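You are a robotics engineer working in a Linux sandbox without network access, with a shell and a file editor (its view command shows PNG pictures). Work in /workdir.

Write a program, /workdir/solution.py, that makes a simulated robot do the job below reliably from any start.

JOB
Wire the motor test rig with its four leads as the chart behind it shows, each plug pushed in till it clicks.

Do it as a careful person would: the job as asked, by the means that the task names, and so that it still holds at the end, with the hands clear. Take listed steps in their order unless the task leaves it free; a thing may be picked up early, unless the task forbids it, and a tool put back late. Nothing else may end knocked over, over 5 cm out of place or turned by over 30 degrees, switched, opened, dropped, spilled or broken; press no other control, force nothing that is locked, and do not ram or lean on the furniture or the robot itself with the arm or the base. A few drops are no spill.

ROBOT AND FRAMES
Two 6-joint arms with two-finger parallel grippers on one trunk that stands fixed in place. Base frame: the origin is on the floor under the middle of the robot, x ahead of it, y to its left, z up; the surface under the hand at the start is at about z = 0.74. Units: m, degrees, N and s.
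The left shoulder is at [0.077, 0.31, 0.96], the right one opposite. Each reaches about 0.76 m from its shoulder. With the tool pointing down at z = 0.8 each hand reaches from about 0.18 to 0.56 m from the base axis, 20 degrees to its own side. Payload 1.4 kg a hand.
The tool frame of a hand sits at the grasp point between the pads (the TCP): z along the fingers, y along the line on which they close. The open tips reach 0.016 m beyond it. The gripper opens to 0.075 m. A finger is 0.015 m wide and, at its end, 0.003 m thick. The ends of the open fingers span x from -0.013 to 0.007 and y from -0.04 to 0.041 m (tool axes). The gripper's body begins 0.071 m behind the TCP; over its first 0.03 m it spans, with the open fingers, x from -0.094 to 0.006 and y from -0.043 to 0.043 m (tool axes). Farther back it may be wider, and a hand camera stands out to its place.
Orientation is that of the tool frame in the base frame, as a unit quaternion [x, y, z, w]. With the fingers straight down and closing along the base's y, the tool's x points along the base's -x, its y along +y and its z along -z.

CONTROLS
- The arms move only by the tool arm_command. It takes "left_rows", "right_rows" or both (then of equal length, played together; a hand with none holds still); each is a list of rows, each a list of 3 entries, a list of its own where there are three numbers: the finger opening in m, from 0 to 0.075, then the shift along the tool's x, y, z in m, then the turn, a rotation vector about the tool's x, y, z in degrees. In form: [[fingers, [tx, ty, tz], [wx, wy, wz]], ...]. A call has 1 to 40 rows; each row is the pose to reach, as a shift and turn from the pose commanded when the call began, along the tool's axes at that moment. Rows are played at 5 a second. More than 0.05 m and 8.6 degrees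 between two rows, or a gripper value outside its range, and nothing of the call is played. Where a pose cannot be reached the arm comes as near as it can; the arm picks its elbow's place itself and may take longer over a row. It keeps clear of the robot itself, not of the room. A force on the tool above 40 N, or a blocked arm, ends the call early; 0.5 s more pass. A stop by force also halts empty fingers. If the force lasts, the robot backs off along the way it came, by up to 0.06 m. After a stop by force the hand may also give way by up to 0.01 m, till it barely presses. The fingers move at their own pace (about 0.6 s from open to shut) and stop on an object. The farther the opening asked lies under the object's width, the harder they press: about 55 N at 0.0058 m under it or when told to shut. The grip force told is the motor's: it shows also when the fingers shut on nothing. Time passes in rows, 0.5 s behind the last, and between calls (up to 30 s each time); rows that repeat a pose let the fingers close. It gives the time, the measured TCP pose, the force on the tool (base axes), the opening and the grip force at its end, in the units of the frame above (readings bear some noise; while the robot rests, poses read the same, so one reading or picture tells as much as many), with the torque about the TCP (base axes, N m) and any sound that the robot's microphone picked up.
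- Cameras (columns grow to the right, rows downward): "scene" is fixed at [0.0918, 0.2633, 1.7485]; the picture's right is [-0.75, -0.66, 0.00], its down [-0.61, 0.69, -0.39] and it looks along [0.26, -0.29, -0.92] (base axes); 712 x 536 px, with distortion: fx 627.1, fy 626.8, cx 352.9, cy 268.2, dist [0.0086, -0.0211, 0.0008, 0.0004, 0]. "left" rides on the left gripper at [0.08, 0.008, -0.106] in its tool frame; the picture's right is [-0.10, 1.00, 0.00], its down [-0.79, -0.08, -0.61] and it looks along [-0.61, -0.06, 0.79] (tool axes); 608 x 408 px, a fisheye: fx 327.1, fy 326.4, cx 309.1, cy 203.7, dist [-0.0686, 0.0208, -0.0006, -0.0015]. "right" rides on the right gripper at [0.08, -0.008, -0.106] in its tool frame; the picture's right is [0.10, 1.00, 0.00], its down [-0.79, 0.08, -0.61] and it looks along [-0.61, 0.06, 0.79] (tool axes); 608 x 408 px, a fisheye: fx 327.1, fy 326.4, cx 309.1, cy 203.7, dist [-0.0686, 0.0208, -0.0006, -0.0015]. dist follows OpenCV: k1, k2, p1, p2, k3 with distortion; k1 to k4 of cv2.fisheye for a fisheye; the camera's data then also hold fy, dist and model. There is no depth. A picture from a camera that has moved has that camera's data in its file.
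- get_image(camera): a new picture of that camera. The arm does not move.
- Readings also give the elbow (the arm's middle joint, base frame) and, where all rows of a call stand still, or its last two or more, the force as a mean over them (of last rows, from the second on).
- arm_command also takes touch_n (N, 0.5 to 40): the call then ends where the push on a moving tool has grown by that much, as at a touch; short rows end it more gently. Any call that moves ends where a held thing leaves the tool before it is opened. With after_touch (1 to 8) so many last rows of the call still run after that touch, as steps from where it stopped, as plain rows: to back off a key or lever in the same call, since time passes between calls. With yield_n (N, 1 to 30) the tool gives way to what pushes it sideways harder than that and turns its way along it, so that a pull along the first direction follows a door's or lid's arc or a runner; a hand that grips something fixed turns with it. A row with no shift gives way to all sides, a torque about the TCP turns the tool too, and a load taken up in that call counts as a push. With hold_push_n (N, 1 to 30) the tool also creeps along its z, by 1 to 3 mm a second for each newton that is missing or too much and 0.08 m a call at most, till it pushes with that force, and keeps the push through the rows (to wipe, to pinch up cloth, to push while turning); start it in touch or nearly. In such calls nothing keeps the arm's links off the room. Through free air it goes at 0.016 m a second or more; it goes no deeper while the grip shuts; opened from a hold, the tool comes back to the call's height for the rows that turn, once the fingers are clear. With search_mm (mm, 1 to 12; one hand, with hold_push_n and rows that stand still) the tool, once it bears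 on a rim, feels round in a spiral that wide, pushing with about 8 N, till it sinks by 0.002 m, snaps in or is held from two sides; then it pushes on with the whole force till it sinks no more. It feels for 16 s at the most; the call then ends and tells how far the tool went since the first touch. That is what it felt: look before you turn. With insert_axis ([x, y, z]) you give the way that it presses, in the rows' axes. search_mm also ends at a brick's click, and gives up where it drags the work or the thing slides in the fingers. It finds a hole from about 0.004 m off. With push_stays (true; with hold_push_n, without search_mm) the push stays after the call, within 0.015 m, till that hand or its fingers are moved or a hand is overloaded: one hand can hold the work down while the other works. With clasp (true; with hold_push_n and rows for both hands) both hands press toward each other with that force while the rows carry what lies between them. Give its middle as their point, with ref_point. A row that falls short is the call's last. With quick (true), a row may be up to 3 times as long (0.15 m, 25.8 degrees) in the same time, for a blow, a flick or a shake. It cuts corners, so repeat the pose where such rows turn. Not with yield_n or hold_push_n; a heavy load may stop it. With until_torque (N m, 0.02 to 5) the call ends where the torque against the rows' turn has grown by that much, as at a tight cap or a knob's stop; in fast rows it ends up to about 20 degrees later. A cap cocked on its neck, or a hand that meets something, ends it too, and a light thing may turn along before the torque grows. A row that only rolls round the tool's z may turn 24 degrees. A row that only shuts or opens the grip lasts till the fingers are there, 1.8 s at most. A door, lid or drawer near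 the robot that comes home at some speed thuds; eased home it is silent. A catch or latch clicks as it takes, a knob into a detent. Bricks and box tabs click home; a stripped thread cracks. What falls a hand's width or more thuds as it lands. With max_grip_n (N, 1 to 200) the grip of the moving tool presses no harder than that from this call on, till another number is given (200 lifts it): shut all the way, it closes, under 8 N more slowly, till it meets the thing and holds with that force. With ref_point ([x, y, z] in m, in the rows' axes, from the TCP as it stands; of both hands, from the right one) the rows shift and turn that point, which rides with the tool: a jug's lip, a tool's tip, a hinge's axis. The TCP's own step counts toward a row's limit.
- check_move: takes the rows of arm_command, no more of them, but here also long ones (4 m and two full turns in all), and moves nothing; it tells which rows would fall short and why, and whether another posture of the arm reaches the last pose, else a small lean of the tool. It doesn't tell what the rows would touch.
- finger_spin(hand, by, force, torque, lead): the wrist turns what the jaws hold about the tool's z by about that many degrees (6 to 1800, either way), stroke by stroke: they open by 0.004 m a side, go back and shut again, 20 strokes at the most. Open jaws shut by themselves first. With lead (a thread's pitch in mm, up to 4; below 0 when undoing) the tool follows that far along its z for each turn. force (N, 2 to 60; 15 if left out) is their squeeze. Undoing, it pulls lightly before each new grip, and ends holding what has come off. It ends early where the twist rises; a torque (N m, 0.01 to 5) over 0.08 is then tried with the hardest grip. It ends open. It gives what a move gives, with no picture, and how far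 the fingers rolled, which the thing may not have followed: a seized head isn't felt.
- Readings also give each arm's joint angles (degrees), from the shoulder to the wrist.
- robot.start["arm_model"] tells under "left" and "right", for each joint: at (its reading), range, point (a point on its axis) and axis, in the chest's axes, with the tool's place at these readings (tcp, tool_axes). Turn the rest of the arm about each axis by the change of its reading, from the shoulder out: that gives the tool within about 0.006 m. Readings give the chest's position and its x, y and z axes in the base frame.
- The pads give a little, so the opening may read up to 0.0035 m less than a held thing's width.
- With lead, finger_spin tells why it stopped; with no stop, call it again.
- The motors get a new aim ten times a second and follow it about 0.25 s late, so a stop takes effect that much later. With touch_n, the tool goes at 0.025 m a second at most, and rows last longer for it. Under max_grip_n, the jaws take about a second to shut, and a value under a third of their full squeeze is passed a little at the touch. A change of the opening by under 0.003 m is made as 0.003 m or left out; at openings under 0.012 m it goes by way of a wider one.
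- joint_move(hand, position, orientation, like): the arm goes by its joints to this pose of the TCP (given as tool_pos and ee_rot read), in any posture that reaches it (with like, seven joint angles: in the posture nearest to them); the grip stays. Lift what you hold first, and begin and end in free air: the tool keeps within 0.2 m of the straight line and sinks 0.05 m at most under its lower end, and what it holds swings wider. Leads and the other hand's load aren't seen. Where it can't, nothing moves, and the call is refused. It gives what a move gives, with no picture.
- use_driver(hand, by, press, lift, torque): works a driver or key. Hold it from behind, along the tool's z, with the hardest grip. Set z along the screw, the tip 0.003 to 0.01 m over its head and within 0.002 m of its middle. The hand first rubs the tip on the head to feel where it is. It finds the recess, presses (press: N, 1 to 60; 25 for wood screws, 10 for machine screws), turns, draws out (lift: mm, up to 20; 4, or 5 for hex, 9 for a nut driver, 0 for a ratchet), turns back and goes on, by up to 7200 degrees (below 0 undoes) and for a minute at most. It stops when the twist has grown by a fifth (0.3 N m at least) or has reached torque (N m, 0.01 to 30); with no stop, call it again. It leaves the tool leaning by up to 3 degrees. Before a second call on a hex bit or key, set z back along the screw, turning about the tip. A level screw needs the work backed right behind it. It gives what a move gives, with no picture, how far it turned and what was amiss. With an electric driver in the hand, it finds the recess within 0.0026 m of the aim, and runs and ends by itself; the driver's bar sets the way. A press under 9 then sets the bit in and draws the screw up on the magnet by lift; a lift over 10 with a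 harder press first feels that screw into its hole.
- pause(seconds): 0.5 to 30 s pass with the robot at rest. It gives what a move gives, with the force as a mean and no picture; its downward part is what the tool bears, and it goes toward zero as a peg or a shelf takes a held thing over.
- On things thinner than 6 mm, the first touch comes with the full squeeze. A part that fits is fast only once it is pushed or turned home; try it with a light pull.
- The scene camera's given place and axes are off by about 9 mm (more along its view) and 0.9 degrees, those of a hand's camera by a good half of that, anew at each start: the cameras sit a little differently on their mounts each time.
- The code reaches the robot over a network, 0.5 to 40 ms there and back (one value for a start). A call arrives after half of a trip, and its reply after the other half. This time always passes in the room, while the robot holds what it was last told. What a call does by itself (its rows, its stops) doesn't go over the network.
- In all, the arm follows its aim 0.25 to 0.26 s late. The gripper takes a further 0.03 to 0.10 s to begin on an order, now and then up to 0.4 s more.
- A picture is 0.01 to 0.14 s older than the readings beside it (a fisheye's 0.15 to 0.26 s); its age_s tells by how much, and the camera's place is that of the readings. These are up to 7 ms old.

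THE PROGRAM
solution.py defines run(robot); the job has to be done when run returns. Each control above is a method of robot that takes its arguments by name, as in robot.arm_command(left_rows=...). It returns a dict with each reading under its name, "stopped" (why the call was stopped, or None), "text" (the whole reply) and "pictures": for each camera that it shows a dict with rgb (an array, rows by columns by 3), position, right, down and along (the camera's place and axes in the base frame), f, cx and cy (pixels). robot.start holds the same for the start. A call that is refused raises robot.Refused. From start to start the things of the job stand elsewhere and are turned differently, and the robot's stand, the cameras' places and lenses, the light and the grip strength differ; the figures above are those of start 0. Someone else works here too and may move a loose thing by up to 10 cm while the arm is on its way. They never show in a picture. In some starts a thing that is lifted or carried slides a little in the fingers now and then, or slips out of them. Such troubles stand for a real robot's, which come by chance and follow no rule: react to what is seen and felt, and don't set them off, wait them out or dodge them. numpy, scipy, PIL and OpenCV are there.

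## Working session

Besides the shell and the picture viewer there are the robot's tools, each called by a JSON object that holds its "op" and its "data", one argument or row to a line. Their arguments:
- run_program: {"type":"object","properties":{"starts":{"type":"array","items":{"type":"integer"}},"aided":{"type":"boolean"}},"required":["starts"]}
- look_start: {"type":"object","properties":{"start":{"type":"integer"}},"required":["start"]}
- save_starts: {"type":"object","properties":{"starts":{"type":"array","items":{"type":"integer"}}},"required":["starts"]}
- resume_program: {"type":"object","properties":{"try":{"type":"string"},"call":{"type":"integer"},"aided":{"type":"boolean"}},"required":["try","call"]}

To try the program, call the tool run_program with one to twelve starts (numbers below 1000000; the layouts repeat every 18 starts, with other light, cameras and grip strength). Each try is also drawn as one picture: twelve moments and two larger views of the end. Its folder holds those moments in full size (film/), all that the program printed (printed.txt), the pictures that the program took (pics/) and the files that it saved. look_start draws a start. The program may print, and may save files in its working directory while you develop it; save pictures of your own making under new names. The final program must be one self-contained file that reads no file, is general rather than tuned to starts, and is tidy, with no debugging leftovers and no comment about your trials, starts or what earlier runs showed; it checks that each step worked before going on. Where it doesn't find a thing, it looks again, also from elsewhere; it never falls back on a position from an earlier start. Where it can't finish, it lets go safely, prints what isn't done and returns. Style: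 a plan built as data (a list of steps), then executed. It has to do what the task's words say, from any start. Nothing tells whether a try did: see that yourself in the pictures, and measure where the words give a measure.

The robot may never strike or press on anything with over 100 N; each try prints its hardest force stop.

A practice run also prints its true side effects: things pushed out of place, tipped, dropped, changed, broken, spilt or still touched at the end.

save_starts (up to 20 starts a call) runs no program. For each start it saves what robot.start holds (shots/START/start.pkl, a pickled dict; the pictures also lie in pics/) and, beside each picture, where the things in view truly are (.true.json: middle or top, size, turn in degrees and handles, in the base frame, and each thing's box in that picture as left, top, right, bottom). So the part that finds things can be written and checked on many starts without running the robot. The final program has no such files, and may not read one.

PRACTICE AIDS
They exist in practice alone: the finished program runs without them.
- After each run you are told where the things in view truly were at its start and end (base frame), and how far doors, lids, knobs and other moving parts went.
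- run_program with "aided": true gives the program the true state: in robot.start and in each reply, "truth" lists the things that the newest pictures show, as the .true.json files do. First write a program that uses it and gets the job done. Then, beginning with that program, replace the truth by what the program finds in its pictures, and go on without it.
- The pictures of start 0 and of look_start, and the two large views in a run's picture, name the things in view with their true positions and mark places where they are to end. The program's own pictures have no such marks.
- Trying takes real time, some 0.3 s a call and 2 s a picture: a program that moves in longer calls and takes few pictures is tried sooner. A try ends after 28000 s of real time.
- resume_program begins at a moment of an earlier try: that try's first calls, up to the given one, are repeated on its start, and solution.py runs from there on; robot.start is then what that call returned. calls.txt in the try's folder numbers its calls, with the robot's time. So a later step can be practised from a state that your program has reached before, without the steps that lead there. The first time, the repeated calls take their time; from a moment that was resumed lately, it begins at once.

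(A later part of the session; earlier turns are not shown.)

```bash
cd /workdir/dev && ls -la && wc -l p*.py && cat lib.py && cat p0_head.py
```

```text
total 834492
drwxr-xr-x 4 agent agent      4096 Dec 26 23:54 .
drwxr-xr-x 8 agent agent      4096 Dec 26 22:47 ..
drwxr-xr-x 2 agent agent      4096 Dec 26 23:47 __pycache__
-rw-r--r-- 1 agent agent 291026644 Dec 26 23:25 ba.pkl
-rw-r--r-- 1 agent agent      5028 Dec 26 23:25 ba.py
-rw-r--r-- 1 agent agent   4468116 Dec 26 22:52 boot.pkl
-rw-r--r-- 1 agent agent      2964 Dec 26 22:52 boot.py
-rw-r--r-- 1 agent agent      1920 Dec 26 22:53 boot2.py
-rw-r--r-- 1 agent agent      1588 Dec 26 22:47 cam.py
-rw-r--r-- 1 agent agent       149 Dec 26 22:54 lib.py
-rw-r--r-- 1 agent agent 249974306 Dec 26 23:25 mounts.pkl
drwxr-xr-x 2 agent agent      4096 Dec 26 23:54 old
-rw-r--r-- 1 agent agent      7372 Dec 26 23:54 p0_head.py
-rw-r--r-- 1 agent agent      2816 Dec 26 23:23 p1_rigdata.py
-rw-r--r-- 1 agent agent      6661 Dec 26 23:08 p2_rig.py
-rw-r--r-- 1 agent agent      7531 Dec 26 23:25 p3_solids.py
-rw-r--r-- 1 agent agent      8299 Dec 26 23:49 p4_plugs.py
-rw-r--r-- 1 agent agent      2053 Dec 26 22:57 p5_kin.py
-rw-r--r-- 1 agent agent       483 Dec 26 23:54 p5_zconsts.py
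-rw-r--r-- 1 agent agent     11132 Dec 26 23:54 p6_arm.py
-rw-r--r-- 1 agent agent      5382 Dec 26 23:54 p7_table.py
-rw-r--r-- 1 agent agent      7028 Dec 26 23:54 p8_grasps.py
-rw-r--r-- 1 agent agent 122481766 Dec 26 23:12 plugs005.pkl
-rw-r--r-- 1 agent agent      3322 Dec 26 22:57 poses004.pkl
-rw-r--r-- 1 agent agent      7338 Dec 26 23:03 poses005.pkl
-rw-r--r-- 1 agent agent       909 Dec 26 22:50 rect0.py
-rw-r--r-- 1 agent agent       926 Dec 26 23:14 show.py
-rw-r--r-- 1 agent agent   8938213 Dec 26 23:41 startviews.pkl
-rw-r--r-- 1 agent agent      4800 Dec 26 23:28 state_blue.pkl
-rw-r--r-- 1 agent agent      4800 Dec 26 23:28 state_red.pkl
-rw-r--r-- 1 agent agent      4840 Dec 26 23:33 state_red_in.pkl
-rw-r--r-- 1 agent agent      1134 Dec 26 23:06 t10.py
-rw-r--r-- 1 agent agent      1059 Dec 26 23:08 t11.py
-rw-r--r-- 1 agent agent       962 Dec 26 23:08 t12.py
-rw-r--r-- 1 agent agent      2832 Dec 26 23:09 t13.py
-rw-r--r-- 1 agent agent       596 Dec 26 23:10 t14.py
-rw-r--r-- 1 agent agent      1152 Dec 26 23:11 t15.py
-rw-r--r-- 1 agent agent      1061 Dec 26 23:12 t16.py
-rw-r--r-- 1 agent agent      1192 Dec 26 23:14 t17.py
-rw-r--r-- 1 agent agent       762 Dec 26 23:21 t18.py
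-rw-r--r-- 1 agent agent      1499 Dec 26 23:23 t19.py
-rw-r--r-- 1 agent agent       978 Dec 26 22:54 t2.py
-rw-r--r-- 1 agent agent      1055 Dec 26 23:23 t20.py
-rw-r--r-- 1 agent agent      1190 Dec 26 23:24 t21.py
-rw-r--r-- 1 agent agent       313 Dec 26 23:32 t22.py
-rw-r--r-- 1 agent agent       719 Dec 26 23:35 t23.py
-rw-r--r-- 1 agent agent       900 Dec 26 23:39 t24.py
-rw-r--r-- 1 agent agent       486 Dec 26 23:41 t25.py
-rw-r--r-- 1 agent agent       816 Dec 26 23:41 t26.py
-rw-r--r-- 1 agent agent      1446 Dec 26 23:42 t27.py
-rw-r--r-- 1 agent agent       710 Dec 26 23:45 t28.py
-rw-r--r-- 1 agent agent      1168 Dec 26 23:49 t29.py
-rw-r--r-- 1 agent agent       503 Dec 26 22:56 t3.py
-rw-r--r-- 1 agent agent       766 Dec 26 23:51 t30.py
-rw-r--r-- 1 agent agent       708 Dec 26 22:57 t4.py
-rw-r--r-- 1 agent agent       738 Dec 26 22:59 t5.py
-rw-r--r-- 1 agent agent      1270 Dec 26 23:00 t6.py
-rw-r--r-- 1 agent agent      1547 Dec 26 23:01 t7.py
-rw-r--r-- 1 agent agent       990 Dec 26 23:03 t8.py
-rw-r--r-- 1 agent agent       775 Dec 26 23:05 t9.py
-rw-r--r-- 1 agent agent      1408 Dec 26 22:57 t_rig.py
-rw-r--r-- 1 agent agent      1006 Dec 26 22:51 tri0.py
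-rw-r--r-- 1 agent agent 177312085 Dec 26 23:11 views005.pkl
-rw-r--r-- 1 agent agent      6456 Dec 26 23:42 xlib.py
  182 p0_head.py
   40 p1_rigdata.py
  130 p2_rig.py
  144 p3_solids.py
  162 p4_plugs.py
   39 p5_kin.py
    9 p5_zconsts.py
  227 p6_arm.py
  106 p7_table.py
  141 p8_grasps.py
 1180 total
import glob,os
_d=os.path.dirname(os.path.abspath(__file__))
for _f in sorted(glob.glob(_d+'/p[0-9]*.py')): exec(compile(open(_f).read(),_f,'exec'))
from dataclasses import dataclass, replace
from functools import lru_cache
from itertools import product

import cv2
import numpy as np
from scipy.optimize import linear_sum_assignment
from scipy.sparse import csr_matrix
from scipy.sparse.csgraph import dijkstra
from scipy.spatial import ConvexHull
from scipy.spatial.transform import Rotation


# ---------------------------------------------------------------- poses

def pose(rotation=None, position=(0, 0, 0)):
    out = np.eye(4)
    if rotation is not None:
        out[:3, :3] = rotation
    out[:3, 3] = position
    return out


def turn(axes, degrees):
    return Rotation.from_euler(axes, degrees, degrees=True).as_matrix()


def shifted(a, x=0.0, y=0.0, z=0.0):
    return pose(a[:3, :3], a[:3, 3] + (x, y, z))


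def hand_pose(position, pitch, heading=0.0):
    """The tool with its fingers down, leaning forward by `pitch` and then turned left by `heading`."""
    return pose(turn("yz", (180 - pitch, heading)), position)


def heading_of(a):
    return np.degrees(np.arctan2(a[1, 0], a[0, 0]))


def inverse(a):
    return pose(a[:3, :3].T, -a[:3, :3].T @ a[:3, 3])


def apply(a, points):
    return np.asarray(points, float) @ a[:3, :3].T + a[:3, 3]


def rotation_of(vector):
    return cv2.Rodrigues(np.asarray(vector, float))[0]


def nudged(a, step):
    """The pose turned about its own origin by step[:3] and shifted by step[3:], in outer axes."""
    return pose(rotation_of(step[:3]) @ a[:3, :3], a[:3, 3] + step[3:])


def difference(a, b):
    """The step that nudges b into a."""
    return np.r_[Rotation.from_matrix(a[:3, :3] @ b[:3, :3].T).as_rotvec(), a[:3, 3] - b[:3, 3]]


def distance(a, b):
    return np.linalg.norm(a[:3, 3] - b[:3, 3])


def spread(degrees, metres):
    """The covariance of a step that is in doubt by so much."""
    return np.diag(np.r_[np.radians(degrees) * np.ones(3), metres * np.ones(3)] ** 2)


def unit(vectors):
    return vectors / (np.linalg.norm(vectors, axis=-1, keepdims=True) + 1e-12)


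# ---------------------------------------------------------------- fitting

def fit(misfit, start, cover, tolerance, rounds=6):
    """Robust Gauss-Newton. `misfit` gives rows of errors; the unknowns lie round zero with covariance `cover`."""
    basis = np.linalg.cholesky(cover)
    values = np.linalg.solve(basis, start)
    for _ in range(rounds):
        errors = misfit(basis @ values)
        weight = 1 / np.sqrt(1 + (errors ** 2).sum(-1, keepdims=True) / tolerance ** 2)
        slopes = np.array([((misfit(basis @ values + 1e-3 * probe) - errors) * weight).ravel() / 1e-3
                           for probe in basis.T])
        normal = slopes @ slopes.T + np.eye(len(values))
        values -= np.linalg.solve(normal, slopes @ (errors * weight).ravel() + values)
    return basis @ values, basis @ np.linalg.inv(normal) @ basis.T


def search(costs, cover, pull, tries=1500, rounds=70):
    """Differential evolution round zero for the step of least cost; `pull` is the cost of one standard deviation."""
    rng, basis = np.random.default_rng(0), np.linalg.cholesky(cover)

    def total(steps):
        return costs(steps @ basis.T) + pull * (steps ** 2).sum(1)

    steps = 1.2 * rng.normal(size=(tries, len(cover)))
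    cost = total(steps)
    best = np.argsort(cost)[:60]
    steps, cost = steps[best], cost[best]
    for _ in range(rounds):
        a, b = rng.integers(len(steps), size=(2, len(steps)))
        leaders = steps[np.argsort(cost)[rng.integers(10, size=len(steps))]]
        trials = steps + 0.5 * (leaders - steps) + 0.7 * (steps[a] - steps[b])
        trial_cost = total(trials)
        better = trial_cost < cost
        steps[better], cost[better] = trials[better], trial_cost[better]
    return basis @ steps[cost.argmin()], cost.min()


# ---------------------------------------------------------------- pictures

class View:
    """One picture. `pose` is the camera's place in the rig frame, once that is known."""

    def __init__(self, picture):
        self.rgb = np.ascontiguousarray(picture["rgb"]).astype(np.float32)
        self.grey = self.rgb.mean(axis=2)
        self.height, self.width = self.grey.shape
        self.fisheye = picture.get("model") == "fisheye"
        self.focal = np.array([picture["f"], picture.get("fy", picture["f"])])
        self.centre = np.array([picture["cx"], picture["cy"]])
        self.dist = np.array(picture["dist"], float)
        self.reported = pose(np.array([picture["right"], picture["down"], picture["along"]], float).T,
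                             picture["position"])
        self.pose, self.marks = None, []
        self.free = np.ones(self.grey.shape, bool)
        if self.fisheye:
            v, u = np.mgrid[:self.height, :self.width]
            self.free = np.hypot(u - self.centre[0], v - self.centre[1]) < 1.0 * self.focal[0]

    def pixels(self, local):
        """Pixels of points given in the camera's own axes."""
        k, flat = self.dist, local[..., :2]
        if self.fisheye:
            radius = np.hypot(flat[..., 0], flat[..., 1]) + 1e-12
            angle = np.minimum(np.arctan2(radius, local[..., 2]), 1.5)
            a2 = angle * angle
            scale = angle * (1 + a2 * (k[0] + a2 * (k[1] + a2 * (k[2] + a2 * k[3])))) / radius
        else:
            depth = np.maximum(local[..., 2], 1e-3)
            r2 = np.minimum((flat ** 2).sum(-1) / depth ** 2, 1.0)
            scale = (1 + r2 * (k[0] + r2 * k[1])) / depth
        return flat * scale[..., None] * self.focal + self.centre

    def project(self, points, camera=None):
        camera = self.pose if camera is None else camera
        return self.pixels((np.asarray(points, float) - camera[:3, 3]) @ camera[:3, :3])

    def rays(self, pixels):
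        """Unit directions of pixels in the camera's own axes."""
        matrix = np.array([[self.focal[0], 0, self.centre[0]], [0, self.focal[1], self.centre[1]], [0, 0, 1]])
        undistort = cv2.fisheye.undistortPoints if self.fisheye else cv2.undistortPoints
        flat = undistort(np.asarray(pixels, float).reshape(-1, 1, 2), matrix, self.dist).reshape(-1, 2)
        rays = np.c_[flat, np.ones(len(flat))]
        return rays / np.linalg.norm(rays, axis=1, keepdims=True)

    def on_level(self, pixels, level):
        """Where the pixels' rays meet the level plane at this height."""
        rays = self.rays(pixels) @ self.pose[:3, :3].T
        return self.pose[:3, 3] + rays * ((level - self.pose[2, 3]) / np.minimum(rays[:, 2], -1e-3))[:, None]

    def shows(self, pixels):
        """Which pixels lie in the picture and are not covered by the hand."""
        u, v = np.rint(pixels[..., 0]).astype(int), np.rint(pixels[..., 1]).astype(int)
        inside = (u >= 1) & (u < self.width - 1) & (v >= 1) & (v < self.height - 1)
        return inside & self.free[np.clip(v, 0, self.height - 1), np.clip(u, 0, self.width - 1)]


def sample(image, pixels):
    """The image's values at a two-dimensional array of pixels."""
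    return cv2.remap(image, pixels.astype(np.float32), None, cv2.INTER_LINEAR, borderMode=cv2.BORDER_REPLICATE)


def tones(rgb):
    """Red over green, blue over green and brightness, as logarithms: light and colour cast only shift them."""
    log = np.log(np.asarray(rgb, np.float32) + 12)
    return np.stack([log[..., 0] - log[..., 1], log[..., 2] - log[..., 1], log.mean(axis=-1)], axis=-1)
```

```bash
cd /workdir/dev && cat p1_rigdata.py p2_rig.py
```

```text
# ---------------------------------------------------------------- the rig
# Rig frame: x = 0 on the modules' front and growing into them, y = 0 in their middle, z = 0 on the table.

SOCKET_HEIGHT = 0.0407
SOCKETS = {"SUPPLY OUT": 0.209, "THROTTLE OUT": 0.134, "METER IN": 0.075, "METER OUT": 0.025,
           "DRIVER SIGNAL": -0.030, "DRIVER POWER": -0.080, "DRIVER MOTOR": -0.130, "STAND IN": -0.205}

# left end, right end, top, colour of the front, colour of the top
MODULES = [(0.250, 0.168, 0.0828, (93, 92, 94), (165, 158, 160)), (0.163, 0.105, 0.0708, (38, 59, 90), (80, 105, 152)),
           (0.100, 0.000, 0.0708, (31, 69, 66), (66, 120, 120)), (-0.005, -0.155, 0.0708, (37, 36, 35), (80, 78, 77)),
           (-0.160, -0.250, 0.0708, (148, 144, 133), (222, 210, 200))]
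BASE_COLOUR, TABLE_COLOUR, CHART_COLOUR = (105, 86, 60), (127, 135, 120), (208, 194, 181)

CHART_FOOT, CHART_LEAN = np.array([0.1098, 0.0, 0.0743]), 25.2

# The lettering, line by line: face, level on that face, letter height, and each word's middle (y) and width.
LETTERING = [
    ("front", 0.0606, 0.0088, [("OUT", 0.209, 0.026), ("OUT", 0.134, 0.026), ("IN", 0.075, 0.0123),
                               ("OUT", 0.025, 0.026), ("IN", -0.2056, 0.0123)]),
    ("front", 0.0606, 0.0075, [("SIGNAL", -0.0297, 0.040), ("POWER", -0.0798, 0.040), ("MOTOR", -0.1298, 0.040)]),
    ("top", 0.0087, 0.0072, [("OUT", 0.2091, 0.021), ("OUT", 0.1341, 0.021), ("IN", 0.0751, 0.010),
                             ("OUT", 0.0251, 0.021), ("IN", -0.2056, 0.010), ("SIGNAL", -0.0298, 0.037),
                             ("POWER", -0.0798, 0.037), ("MOTOR", -0.1298, 0.037)]),
    ("top", 0.0237, 0.0100, [("SUPPLY", 0.2088, 0.051), ("METER", 0.0501, 0.051), ("DRIVER", -0.0799, 0.051),
                             ("STAND", -0.2052, 0.051)]),
    ("top", 0.0237, 0.0070, [("THROTTLE", 0.1341, 0.051)]),
    ("chart", 0.0904, 0.0153, [("SUPPLY", 0.1246, 0.089), ("OUT", 0.0526, 0.0469), ("METER", -0.0557, 0.0778),
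                               ("IN", -0.1116, 0.0222)]),
    ("chart", 0.0664, 0.0139, [("METER", 0.1338, 0.0705), ("OUT", 0.0721, 0.0425), ("DRIVER", -0.0280, 0.0761),
                               ("POWER", -0.1092, 0.0761)]),
    ("chart", 0.0428, 0.0124, [("THROTTLE", 0.1213, 0.0963), ("OUT", 0.0502, 0.0381), ("DRIVER", -0.0387, 0.0682),
                               ("SIGNAL", -0.1108, 0.0682)]),
    ("chart", 0.0190, 0.0150, [("DRIVER", 0.1277, 0.0825), ("MOTOR", 0.0407, 0.0813), ("STAND", -0.0802, 0.0752),
                               ("IN", -0.1338, 0.0218)]),
]

# The mouths of the flat sockets whose inside is darker than all round it: width and height.
DARK_MOUTHS = {"SUPPLY OUT": (0.0192, 0.0086), "METER IN": (0.0192, 0.0086), "METER OUT": (0.0192, 0.0086),
               "STAND IN": (0.0190, 0.0073)}

LETTER_WIDTHS = {"I": 278, "M": 833, "W": 944, "O": 778, "G": 778, "E": 667, "P": 667, "S": 667, "V": 667,
                 "Y": 667, "L": 611, "T": 611}


@dataclass
class Mark:
    """A flat piece of lettering or a socket's mouth: its look, and where its middle lies on the rig."""
    name: str
    face: str
    middle: np.ndarray
    down: np.ndarray
    texel: float
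    look: np.ndarray


def draw_word(word, width, height, texel):
    """The word in white on black, with a margin, at this size of a texel."""
    cells = np.array([LETTER_WIDTHS.get(letter, 722) for letter in word], float)
    fine = 80 / height
    size = np.array([round(width / texel) + 4, round(height / texel) + 6])
    canvas = np.zeros(np.rint(size[::-1] * texel * fine).astype(int), np.uint8)
    middles = canvas.shape[1] / 2 + (np.cumsum(cells) - cells / 2 - cells.sum() / 2) * width * fine / cells.sum()
    for letter, middle in zip(word, middles):
        glyph = np.zeros((160, 160), np.uint8)
        cv2.putText(glyph, letter, (30, 110), cv2.FONT_HERSHEY_SIMPLEX, 3.1, 255, 16)
        x, y, w, h = cv2.boundingRect(glyph)
        left, top = round(middle - w / 2), (canvas.shape[0] - h) // 2
        canvas[top:top + h, left:left + w] |= glyph[y:y + h, x:x + w]
    return cv2.resize(canvas, tuple(size), interpolation=cv2.INTER_AREA).astype(np.float32)


@lru_cache(None)
def rig_marks():
    marks = []
    chart_up = turn("y", CHART_LEAN)[:, 2]
    for face, level, height, words in LETTERING:
        for word, y, width in words:
            top = next((m[2] for m in MODULES if m[1] < y < m[0]), 0)
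            middle, down = {"front": ([0, y, level], [0, 0, -1]), "top": ([level, y, top], [-1, 0, 0]),
                            "chart": (CHART_FOOT + level * chart_up + [0, y, 0], -chart_up)}[face]
            ink = -1 if face == "chart" or y < MODULES[-1][0] else 1
            texel = height / 12
            marks.append(Mark(word, face, np.array(middle, float), np.array(down, float), texel,
                              ink * draw_word(word, width, height, texel)))
    return marks


@lru_cache(None)
def rig_colours():
    """Points on the rig and around it, with the tones to expect there."""
    points, colours = [], []
    for index, y in enumerate(np.arange(-0.258, 0.259, 0.004)):
        stagger = (index * 0.382) % 1
        for left, right, top, front_colour, top_colour in MODULES:
            if right < y < left:
                points += [(0, y, 0.013 + 0.018 * stagger), (0, y, 0.050), (0.003 + 0.03 * stagger, y, top)]
                colours += [front_colour, front_colour, top_colour]
        points += [(-0.006, y, 0.001 + 0.011 * stagger), (-0.008 - 0.025 * stagger, y, 0)]
        colours += [BASE_COLOUR, TABLE_COLOUR]
        if -0.16 < y < 0.24 and index % 2:
            points.append(CHART_FOOT + [0.003, y, 0.006])
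            colours.append(CHART_COLOUR)
    return np.array(points, np.float32), tones(colours)


def rough_camera(view, guess, cover):
    """Search round the guess for the camera pose that makes the rig's colours fit the picture best."""
    points, expected = rig_colours()
    image = tones(cv2.GaussianBlur(view.rgb, (0, 0), 1.2))
    scale = np.array([0.14, 0.14, 0.45], np.float32)

    def costs(steps):
        axes = (Rotation.from_rotvec(steps[:, :3]).as_matrix() @ guess[:3, :3]).astype(np.float32)
        pixels = view.pixels((points - (guess[:3, 3] + steps[:, 3:])[:, None].astype(np.float32)) @ axes)
        seen = view.shows(pixels)
        misfit = (sample(image, pixels) - expected) / scale
        misfit -= (misfit * seen[..., None]).sum(1, keepdims=True) / np.maximum(seen.sum(1), 1)[:, None, None]
        return np.where(seen, 1 - np.exp(-(misfit ** 2).sum(-1)), 0.5).mean(1)

    return nudged(guess, search(costs, cover, 0.001)[0])


def match_mark(view, camera, mark, reach):
    """Find a mark within `reach` texels of where it should be: its pixel, and that pixel's weights."""
    right = np.array([0.0, -1.0, 0.0])
    ends = view.project(mark.middle + mark.texel * np.array([[0, 0, 0], right, mark.down]), camera)
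    stretch = (ends[1:] - ends[0]).T
    facing = np.cross(mark.down, right) @ (camera[:3, 3] - mark.middle) > 0
    if not facing or not view.shows(ends[0]) or abs(np.linalg.det(stretch)) < 1e-3:
        return None
    texels_per_pixel = np.linalg.norm(np.linalg.inv(stretch), axis=1)
    if texels_per_pixel.max() > 3.2:
        return None
    rows, columns = mark.look.shape
    across = (np.arange(columns + 2 * reach) - (columns - 1) / 2 - reach) * mark.texel
    along = (np.arange(rows + 2 * reach) - (rows - 1) / 2 - reach) * mark.texel
    pixels = view.project(mark.middle + across[None, :, None] * right + along[:, None, None] * mark.down, camera)
    if view.shows(pixels[reach:-reach, reach:-reach]).mean() < 0.85:
        return None
    look = cv2.GaussianBlur(mark.look, (0, 0), 0.9 * texels_per_pixel[0], sigmaY=0.9 * texels_per_pixel[1])
    score = cv2.matchTemplate(sample(view.grey, pixels), look, cv2.TM_CCOEFF_NORMED)
    row, column = np.unravel_index(score.argmax(), score.shape)
    if score[row, column] < 0.68 or not (0 < row < 2 * reach and 0 < column < 2 * reach):
        return None
    shift = np.array([column - reach + peak_offset(score[row, column - 1:column + 2]),
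                      row - reach + peak_offset(score[row - 1:row + 2, column])]) * mark.texel
    return view.project(mark.middle + shift[0] * right + shift[1] * mark.down, camera), float(score[row, column])


def peak_offset(three):
    return 0.5 * (three[0] - three[2]) / min(three[0] - 2 * three[1] + three[2], -1e-6)


def fine_camera(view, guess, cover, camera):
    """Refine `camera` on the rig's lettering. Gives the pose, its covariance and the marks that agree with it."""
    for reach, tolerance in ((20, 10), (8, 4), (4, 2)):
        found = [(mark, match_mark(view, camera, mark, reach)) for mark in rig_marks()]
        found = [(mark, hit[0]) for mark, hit in found if hit]
        if len(found) < 3:
            return guess, cover, []
        points, pixels = np.array([m.middle for m, _ in found]), np.array([p for _, p in found])
        noise = np.array([{"front": 0.2, "top": 0.35, "chart": 0.4}[m.face] for m, _ in found])[:, None]
        step, rest = fit(lambda step: (view.project(points, nudged(guess, step)) - pixels) / noise,
                          difference(camera, guess), cover, tolerance, 10)
        camera = nudged(guess, step)
        errors = np.linalg.norm(view.project(points, camera) - pixels, axis=1)
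        agreed = [pair for pair, error in zip(found, errors) if error < 1.2]
    return camera, rest, agreed
```

```bash
cd /workdir/dev && cat p3_solids.py p4_plugs.py
```

```text
# ---------------------------------------------------------------- solids and their outlines

class Solid:
    """A convex body: the hull of its corners, grown all round by `rounding`."""

    def __init__(self, corners, rounding=0.0):
        self.corners, self.rounding = np.array(corners, float), rounding
        hull = ConvexHull(self.corners)
        self.planes = np.unique(hull.equations.round(6), axis=0)
        edges = [(np.delete(hull.simplices[face], k), hull.equations[[face, other]])
                 for face, others in enumerate(hull.neighbors) for k, other in enumerate(others)
                 if face < other and hull.equations[face, :3] @ hull.equations[other, :3] < 0.99999]
        self.ends = self.corners[np.array([ends for ends, _ in edges])]
        self.sides = np.array([sides for _, sides in edges])

    def hides(self, eye, points, margin=0.0):
        """Which points the body, grown by a margin, covers when seen from the eye."""
        height = self.planes[:, :3] @ eye + self.planes[:, 3] - margin - self.rounding
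        rate = (points - eye) @ self.planes[:, :3].T
        crossing = -height / np.where(np.abs(rate) < 1e-12, 1e-12, rate)
        return np.where(rate < 0, crossing, 0).max(-1) < np.where(rate >= 0, crossing, 1).min(-1)

    def edges(self, eye, spacing):
        """Points along the edges that show: where, which way the edge runs, and whether it is part of the outline."""
        facing = self.sides[..., :3] @ eye + self.sides[..., 3] > 0
        sharp = (self.sides[:, 0, :3] * self.sides[:, 1, :3]).sum(1) < 0.5
        outline = facing[:, 0] != facing[:, 1]
        rows = []
        for index in np.flatnonzero(outline | facing.all(1) & sharp):
            (a, b), ridge = self.ends[index], unit(self.sides[index, :, :3].sum(0))
            if np.cross(a - eye, b - a) @ ridge < 0:
                a, b = b, a
            out = self.rounding * (unit(np.cross(a - eye, b - a)) if outline[index] else ridge)
            count = max(1, round(np.linalg.norm(b - a) / spacing))
            rows += [np.r_[a + out + (b - a) * (k + 0.5) / count, unit(b - a), outline[index]] for k in range(count)]
        rows = np.array(rows)
        return rows[:, :3], rows[:, 3:6], rows[:, 6] > 0

    def cover(self, view, place):
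        """The body's outline in a picture, as a polygon; `place` is its pose in the camera's axes."""
        along = np.linspace(0, 1, 6)[:, None, None]
        pixels = view.pixels(apply(place, self.ends[:, 0] * along + self.ends[:, 1] * (1 - along)))
        return cv2.convexHull(np.rint(pixels.reshape(-1, 2)).astype(np.int32))


def block(xs, ys, zs, rounding=0.0):
    xs, ys, zs = np.array([xs, ys, zs]) + [rounding, -rounding]
    return Solid([(x, y, z) for x in xs for y in ys for z in zs], rounding)


def rod(sections, rounding=0.0):
    """A round body along x, from its core's radius at several places."""
    angles = np.radians(np.arange(0, 360, 15))
    return Solid([(x, r * np.cos(a), r * np.sin(a)) for x, r in sections for a in angles], rounding)


def edge_normals(view, place, points, tangents):
    """Pixels of edge points, and the edges' outward directions there."""
    pixels = view.pixels(apply(place, points))
    along = unit(view.pixels(apply(place, points + 1e-4 * tangents)) - pixels)
    return pixels, np.c_[-along[:, 1], along[:, 0]]


def edge_offsets(view, pixels, normals, reach, liking):
    """How far out along its normal each edge really lies, and how clear it is. `liking` rates inner and outer colours."""
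    steps = np.arange(-reach - 1.5, reach + 1.6, 0.5)
    profile = sample(view.rgb, pixels[:, None] + normals[:, None] * steps[:, None])
    inner, outer = profile[:, :-6], profile[:, 6:]
    change = outer - inner
    steepness = ((profile[:, 4:-2] - profile[:, 2:-4]) * unit(change)).sum(-1)
    clarity = steepness * liking(inner, outer)
    best = (clarity * np.exp(-0.5 * (steps[3:-3] / reach) ** 2)).argmax(1)
    row = np.arange(len(pixels))
    rises = (np.diff(profile[row[:, None], best[:, None] + np.arange(7)], axis=1) * change[row, best, None]).sum(-1)
    rises = np.maximum(rises, 0) ** 2 + 1e-9
    return steps[3 + best] + rises @ np.arange(-1.25, 1.3, 0.5) / rises.sum(1), clarity[row, best]


def showing_edges(parts, eye, spacing):
    """The edge points of these bodies that none of the others hides, with the number of the body they belong to."""
    found = []
    for index, part in enumerate(parts):
        points, tangents, outline = part.edges(eye, spacing)
        shows = ~np.any([other.hides(eye, points, 2e-4) for other in parts if other is not part], axis=0)
        found.append((points[shows], tangents[shows], outline[shows], np.full(shows.sum(), index)))
    return [np.concatenate(column) for column in zip(*found)]


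# ---------------------------------------------------------------- the hand

# A finger's cross-sections from tip to root, in tool axes with its pad at y = 0: z, the inner and outer y of the
# face toward the camera, and the x and y of the far edge.
FINGER = [(0.016, 0.0, 0.00266, -0.0047, 0.0), (0.002, 0.0, 0.0052, -0.0175, 0.0),
          (-0.011, 0.0009, 0.0075, -0.0294, 0.0009), (-0.049, 0.004, 0.0234, -0.067, 0.004),
          (-0.066, 0.005, 0.0245, -0.085, 0.005)]
FINGER_BACK = 0.0065
RAIL = ((-0.094, 0.007), (-0.038, 0.038), (-0.100, -0.0635))


@lru_cache(64)
def gripper(opening):
    """The pieces of the two fingers at this opening, and the rail they ride on."""
    rings = [np.array([(FINGER_BACK, inner, z), (FINGER_BACK, outer, z), (x, y, z), (x, y + 0.001, z)])
             for z, inner, outer, x, y in FINGER]
    return [Solid((np.r_[a, b] + [0, opening / 2, 0]) * [1, side, 1])
            for a, b in zip(rings, rings[1:]) for side in (1, -1)] + [block(*RAIL)]


def hand_mask(view, mount, opening):
    mask = np.zeros(view.grey.shape, np.uint8)
    for part in gripper(round(opening, 4)):
        cv2.fillConvexPoly(mask, part.cover(view, inverse(mount)), 1)
    return cv2.dilate(mask, np.ones((3, 3))) > 0


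def find_mount(view, guess, cover, opening):
    """The camera's pose in the tool frame, from the outline of the fingers: pose, covariance, share that agrees."""
    points, tangents, outline, _ = showing_edges(gripper(round(opening, 4)), guess[:3, 3], 0.001)
    use = outline & (points[:, 2] > -0.045)
    points, tangents = points[use], tangents[use]
    normals = edge_normals(view, inverse(guess), points, tangents)[1]
    light = np.log(cv2.GaussianBlur(view.grey, (0, 0), 1.5) + 12)

    def costs(shifts):
        pixels = view.project(points[::2] - shifts[:, None], guess)
        inner, outer = sample(light, pixels - 2.5 * normals[::2]), sample(light, pixels + 2.5 * normals[::2])
        return -np.clip(outer - inner, -0.5, 0.5).mean(1)

    def darker_inside(inner, outer):
        return inner.mean(-1) < 0.7 * outer.mean(-1)

    step = np.r_[0, 0, 0, search(costs, cover[3:, 3:], 0.001, rounds=25)[0]]
    for reach in (4, 2, 2):
        pixels, normals = edge_normals(view, inverse(nudged(guess, step)), points, tangents)
        offsets, clarity = edge_offsets(view, pixels, normals, reach, darker_inside)
        found, weight = pixels + normals * offsets[:, None], (clarity > 6)[:, None] / 1.5

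        def misfit(step):
            return ((view.project(points, nudged(guess, step)) - found) * normals).sum(1, keepdims=True) * weight

        step, rest = fit(misfit, step, cover, 0.15 * reach)
    return nudged(guess, step), rest, np.mean((clarity > 6) & (np.abs(offsets) < 1))


# ---------------------------------------------------------------- the plugs
# Plug frame: the origin on the axis where the nose leaves the body, x along the nose, z across the flat side.

@dataclass(frozen=True)
class Kind:
    """A kind of lead: the tones of its plugs and cord, the size of body and nose, and how round their edges are."""
    name: str
    tone: tuple
    cord_tone: tuple
    round: bool
    body: tuple
    nose: tuple
    rounding: tuple


RED = Kind("red", (0.21, -1.08), (0.92, -0.09), False, (0.028, 0.021, 0.0108), (0.010, 0.018, 0.0078), (0.001, 0.0007))
BLUE = Kind("blue", (-0.56, 0.53), (-0.42, 0.41), True, (0.028, 0.012, 0.012), (0.014, 0.0035, 0.0035), (0.0005, 0.0015))
BLACK = Kind("black", (0.67, -0.90), None, False, (0.028, 0.021, 0.0108), (0.010, 0.018, 0.006), (0.001, 0.0007))
KINDS = (RED, BLUE, BLACK)
SLEEVE = 0.008


@lru_cache(None)
def plug_parts(kind):
    """Body, nose and the cord's sleeve."""
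    (length, width, height), (nose, nose_width, nose_height), (body_round, nose_round) = kind.body, kind.nose, kind.rounding
    sleeve = rod([(-length, 0.004), (-length - SLEEVE, 0.003)])
    if kind.round:
        return [rod([(x, width / 2 - body_round) for x in (body_round - length, -body_round)], body_round),
                rod([(x, nose_width / 2 - nose_round) for x in (0, nose - nose_round)], nose_round), sleeve]
    return [block((-length, 0), (-width / 2, width / 2), (-height / 2, height / 2), body_round),
            block((-0.002, nose), (-nose_width / 2, nose_width / 2), (-nose_height / 2, nose_height / 2), nose_round), sleeve]


def likeness(rgb, tone):
    return np.exp(-((tones(rgb)[..., :2] - np.float32(tone)) ** 2).sum(-1) / 0.33 ** 2)


def plug_edges(view, camera, kind, place, hand):
    """The edges of a plug that the camera can see. `hand` is None, or the opening of the fingers that hold it."""
    points, tangents, outline, part = showing_edges(plug_parts(kind), apply(inverse(place), camera[:3, 3]), 0.001)
    pixels = view.project(apply(place, points), camera)
    use = (part < 2) & outline
    if hand is None:
        use &= view.shows(pixels)
    else:
        use &= ~np.any([piece.hides(camera[:3, 3], apply(place, points), -0.0003)
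                        for piece in gripper(round(hand, 4))[:4]], axis=0)
    return points[use], tangents[use], outline[use], (part[use] == 1) & kind.round


def rough_plug(view, camera, kind, guess, cover, hand=None):
    """Search round the guess for the pose at which the plug's outline parts its colour from the rest."""
    points, tangents, outline, metal = plug_edges(view, camera, kind, guess, hand)
    points, tangents = points[outline & ~metal], tangents[outline & ~metal]
    if len(points) < 10:
        return guess
    image = cv2.GaussianBlur(likeness(view.rgb, kind.tone), (0, 0), 1.2)
    normals = edge_normals(view, inverse(camera) @ guess, points, tangents)[1]

    def costs(steps):
        turned = np.einsum("nij,pj->npi", Rotation.from_rotvec(steps[:, :3]).as_matrix() @ guess[:3, :3], points)
        pixels = view.project(turned + guess[:3, 3] + steps[:, None, 3:], camera)
        return (sample(image, pixels + 2 * normals) - sample(image, pixels - 2 * normals)).mean(1)

    return nudged(guess, search(costs, cover, 0.002, 400, 25)[0])


def plug_evidence(view, camera, kind, place, reach, hand):
    """The plug's edge points, the pixels where they are found, the edges' normals and how much each one counts."""
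    points, tangents, outline, metal = plug_edges(view, camera, kind, place, hand)
    if not len(points):
        return points, np.zeros((0, 2)), np.zeros((0, 2)), np.zeros(0)
    pixels, normals = edge_normals(view, inverse(camera) @ place, points, tangents)
    density = np.linalg.norm(view.project(apply(place, points + 0.001 * tangents), camera) - pixels, axis=1)

    def liking(inner, outer):
        inside, outside = likeness(inner, kind.tone) ** 0.5, likeness(outer, kind.tone)
        return np.where(metal[:, None], 0, inside * np.where(outline[:, None], 1 - 0.6 * outside, outside))

    offsets, clarity = edge_offsets(view, pixels, normals, reach, liking)
    return points, pixels + normals * offsets[:, None], normals, np.clip(clarity / 8 - 0.3, 0, 1) * np.sqrt(density / 2.5)


def fine_plug(view, camera, kind, guess, cover, place, hand=None):
    """Refine `place` on the plug's edges: pose, covariance, and the share of the edges that are where they should be."""
    for reach in (4, 2, 2):
        points, found, normals, weight = plug_evidence(view, camera, kind, place, reach, hand)
        if weight.sum() < 5:
            return guess, cover, 0.0

        def errors(step):
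            return ((view.project(apply(nudged(guess, step), points), camera) - found) * normals).sum(1, keepdims=True)

        step, rest = fit(lambda step: errors(step) * weight[:, None] / 0.6, difference(place, guess), cover, 0.3 * reach)
        place = nudged(guess, step)
    return place, rest, float(np.mean((weight > 0.15) & (np.abs(errors(step)[:, 0]) < 0.8)))


def silhouette(view, parts, place, grow=0):
    mask = np.zeros(view.grey.shape, np.uint8)
    for part in parts:
        cv2.fillConvexPoly(mask, part.cover(view, inverse(view.pose) @ place), 1)
    return cv2.dilate(mask, np.ones((2 * grow + 1, 2 * grow + 1))) > 0


def cord_likeness(view, kind):
    """How much each pixel looks like this kind's cord; a black one is whatever is dull and much darker than around."""
    if kind.cord_tone:
        return likeness(view.rgb, kind.cord_tone)
    around = cv2.medianBlur(np.clip(view.grey, 0, 255).astype(np.uint8), 25) + 12.0
    dark = np.clip(2.5 * np.log(around / (view.grey + 12)) - 0.7, 0, 1)
    return (dark * likeness(view.rgb, (0, 0)) ** 0.5).astype(np.float32)


def lying(kind, x, y, heading):
    """The pose of a plug that lies flat on the table with the middle of its body at this place."""
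    return pose(turn("z", heading), (x, y, kind.body[2] / 2)) @ pose(None, (kind.body[0] / 2, 0, 0))


def best_lying(view, kind, colour, cord, spots):
    """Of all headings and these pixels for its middle, the one that fits a plug best: score and pose."""
    middle = view.on_level(spots.mean(axis=0), kind.body[2] / 2)[0]
    shifts = (spots - view.project(middle))[:, None]
    tail = np.outer(np.arange(-0.052, -0.037, 0.002), (1, 0, 0))
    best = (0.0, None)
    for heading in range(0, 360, 12):
        place = lying(kind, *middle[:2], heading)
        points, tangents, outline, part = showing_edges(plug_parts(kind), apply(inverse(place), view.pose[:3, 3]), 0.003)
        use = outline & (part <= (0 if kind.round else 1))
        pixels, normals = edge_normals(view, inverse(view.pose) @ place, points[use], tangents[use])
        inner, outer = (sample(colour, pixels + way * 1.8 * normals + shifts) for way in (-1, 1))
        scores = (inner - 0.6 * outer).mean(1) + 0.25 * sample(cord, view.project(apply(place, tail)) + shifts).mean(1)
        if scores.max() > best[0]:
            found = view.on_level(spots[scores.argmax()], kind.body[2] / 2)[0]
            best = (scores.max(), lying(kind, *found[:2], heading))
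    return best


def find_plugs(view, kind, region):
    """The plugs of a kind that lie in this region of a placed picture: score and pose of each, the best first."""
    colour = np.minimum(1.5 * likeness(view.rgb, kind.tone), 1) * region
    cord = cv2.dilate(cord_likeness(view, kind), np.ones((3, 3)))
    found = []
    while len(found) < 6:
        depth = cv2.distanceTransform((colour > 0.5).astype(np.uint8), cv2.DIST_L2, 3)
        _, deepest, _, peak = cv2.minMaxLoc(depth)
        if deepest < 2.8:
            break
        blobs = cv2.connectedComponents((depth > 0.55 * deepest).astype(np.uint8))[1]
        blob = blobs == blobs[peak[::-1]]
        spots = np.argwhere(blob)[:, ::-1].astype(float)
        score, place = best_lying(view, kind, colour, cord, spots[::1 + len(spots) // 500])
        if score > 0.5:
            place = fine_plug(view, view.pose, kind, place, spread((1, 1, 6), (0.003, 0.003, 0.0005)), place)[0]
            found.append((score, place))
            blob = silhouette(view, plug_parts(kind), place, 1)
        colour[blob] = 0
        colour[peak[::-1]] = 0
    return sorted(found, key=lambda hit: -hit[0])
```

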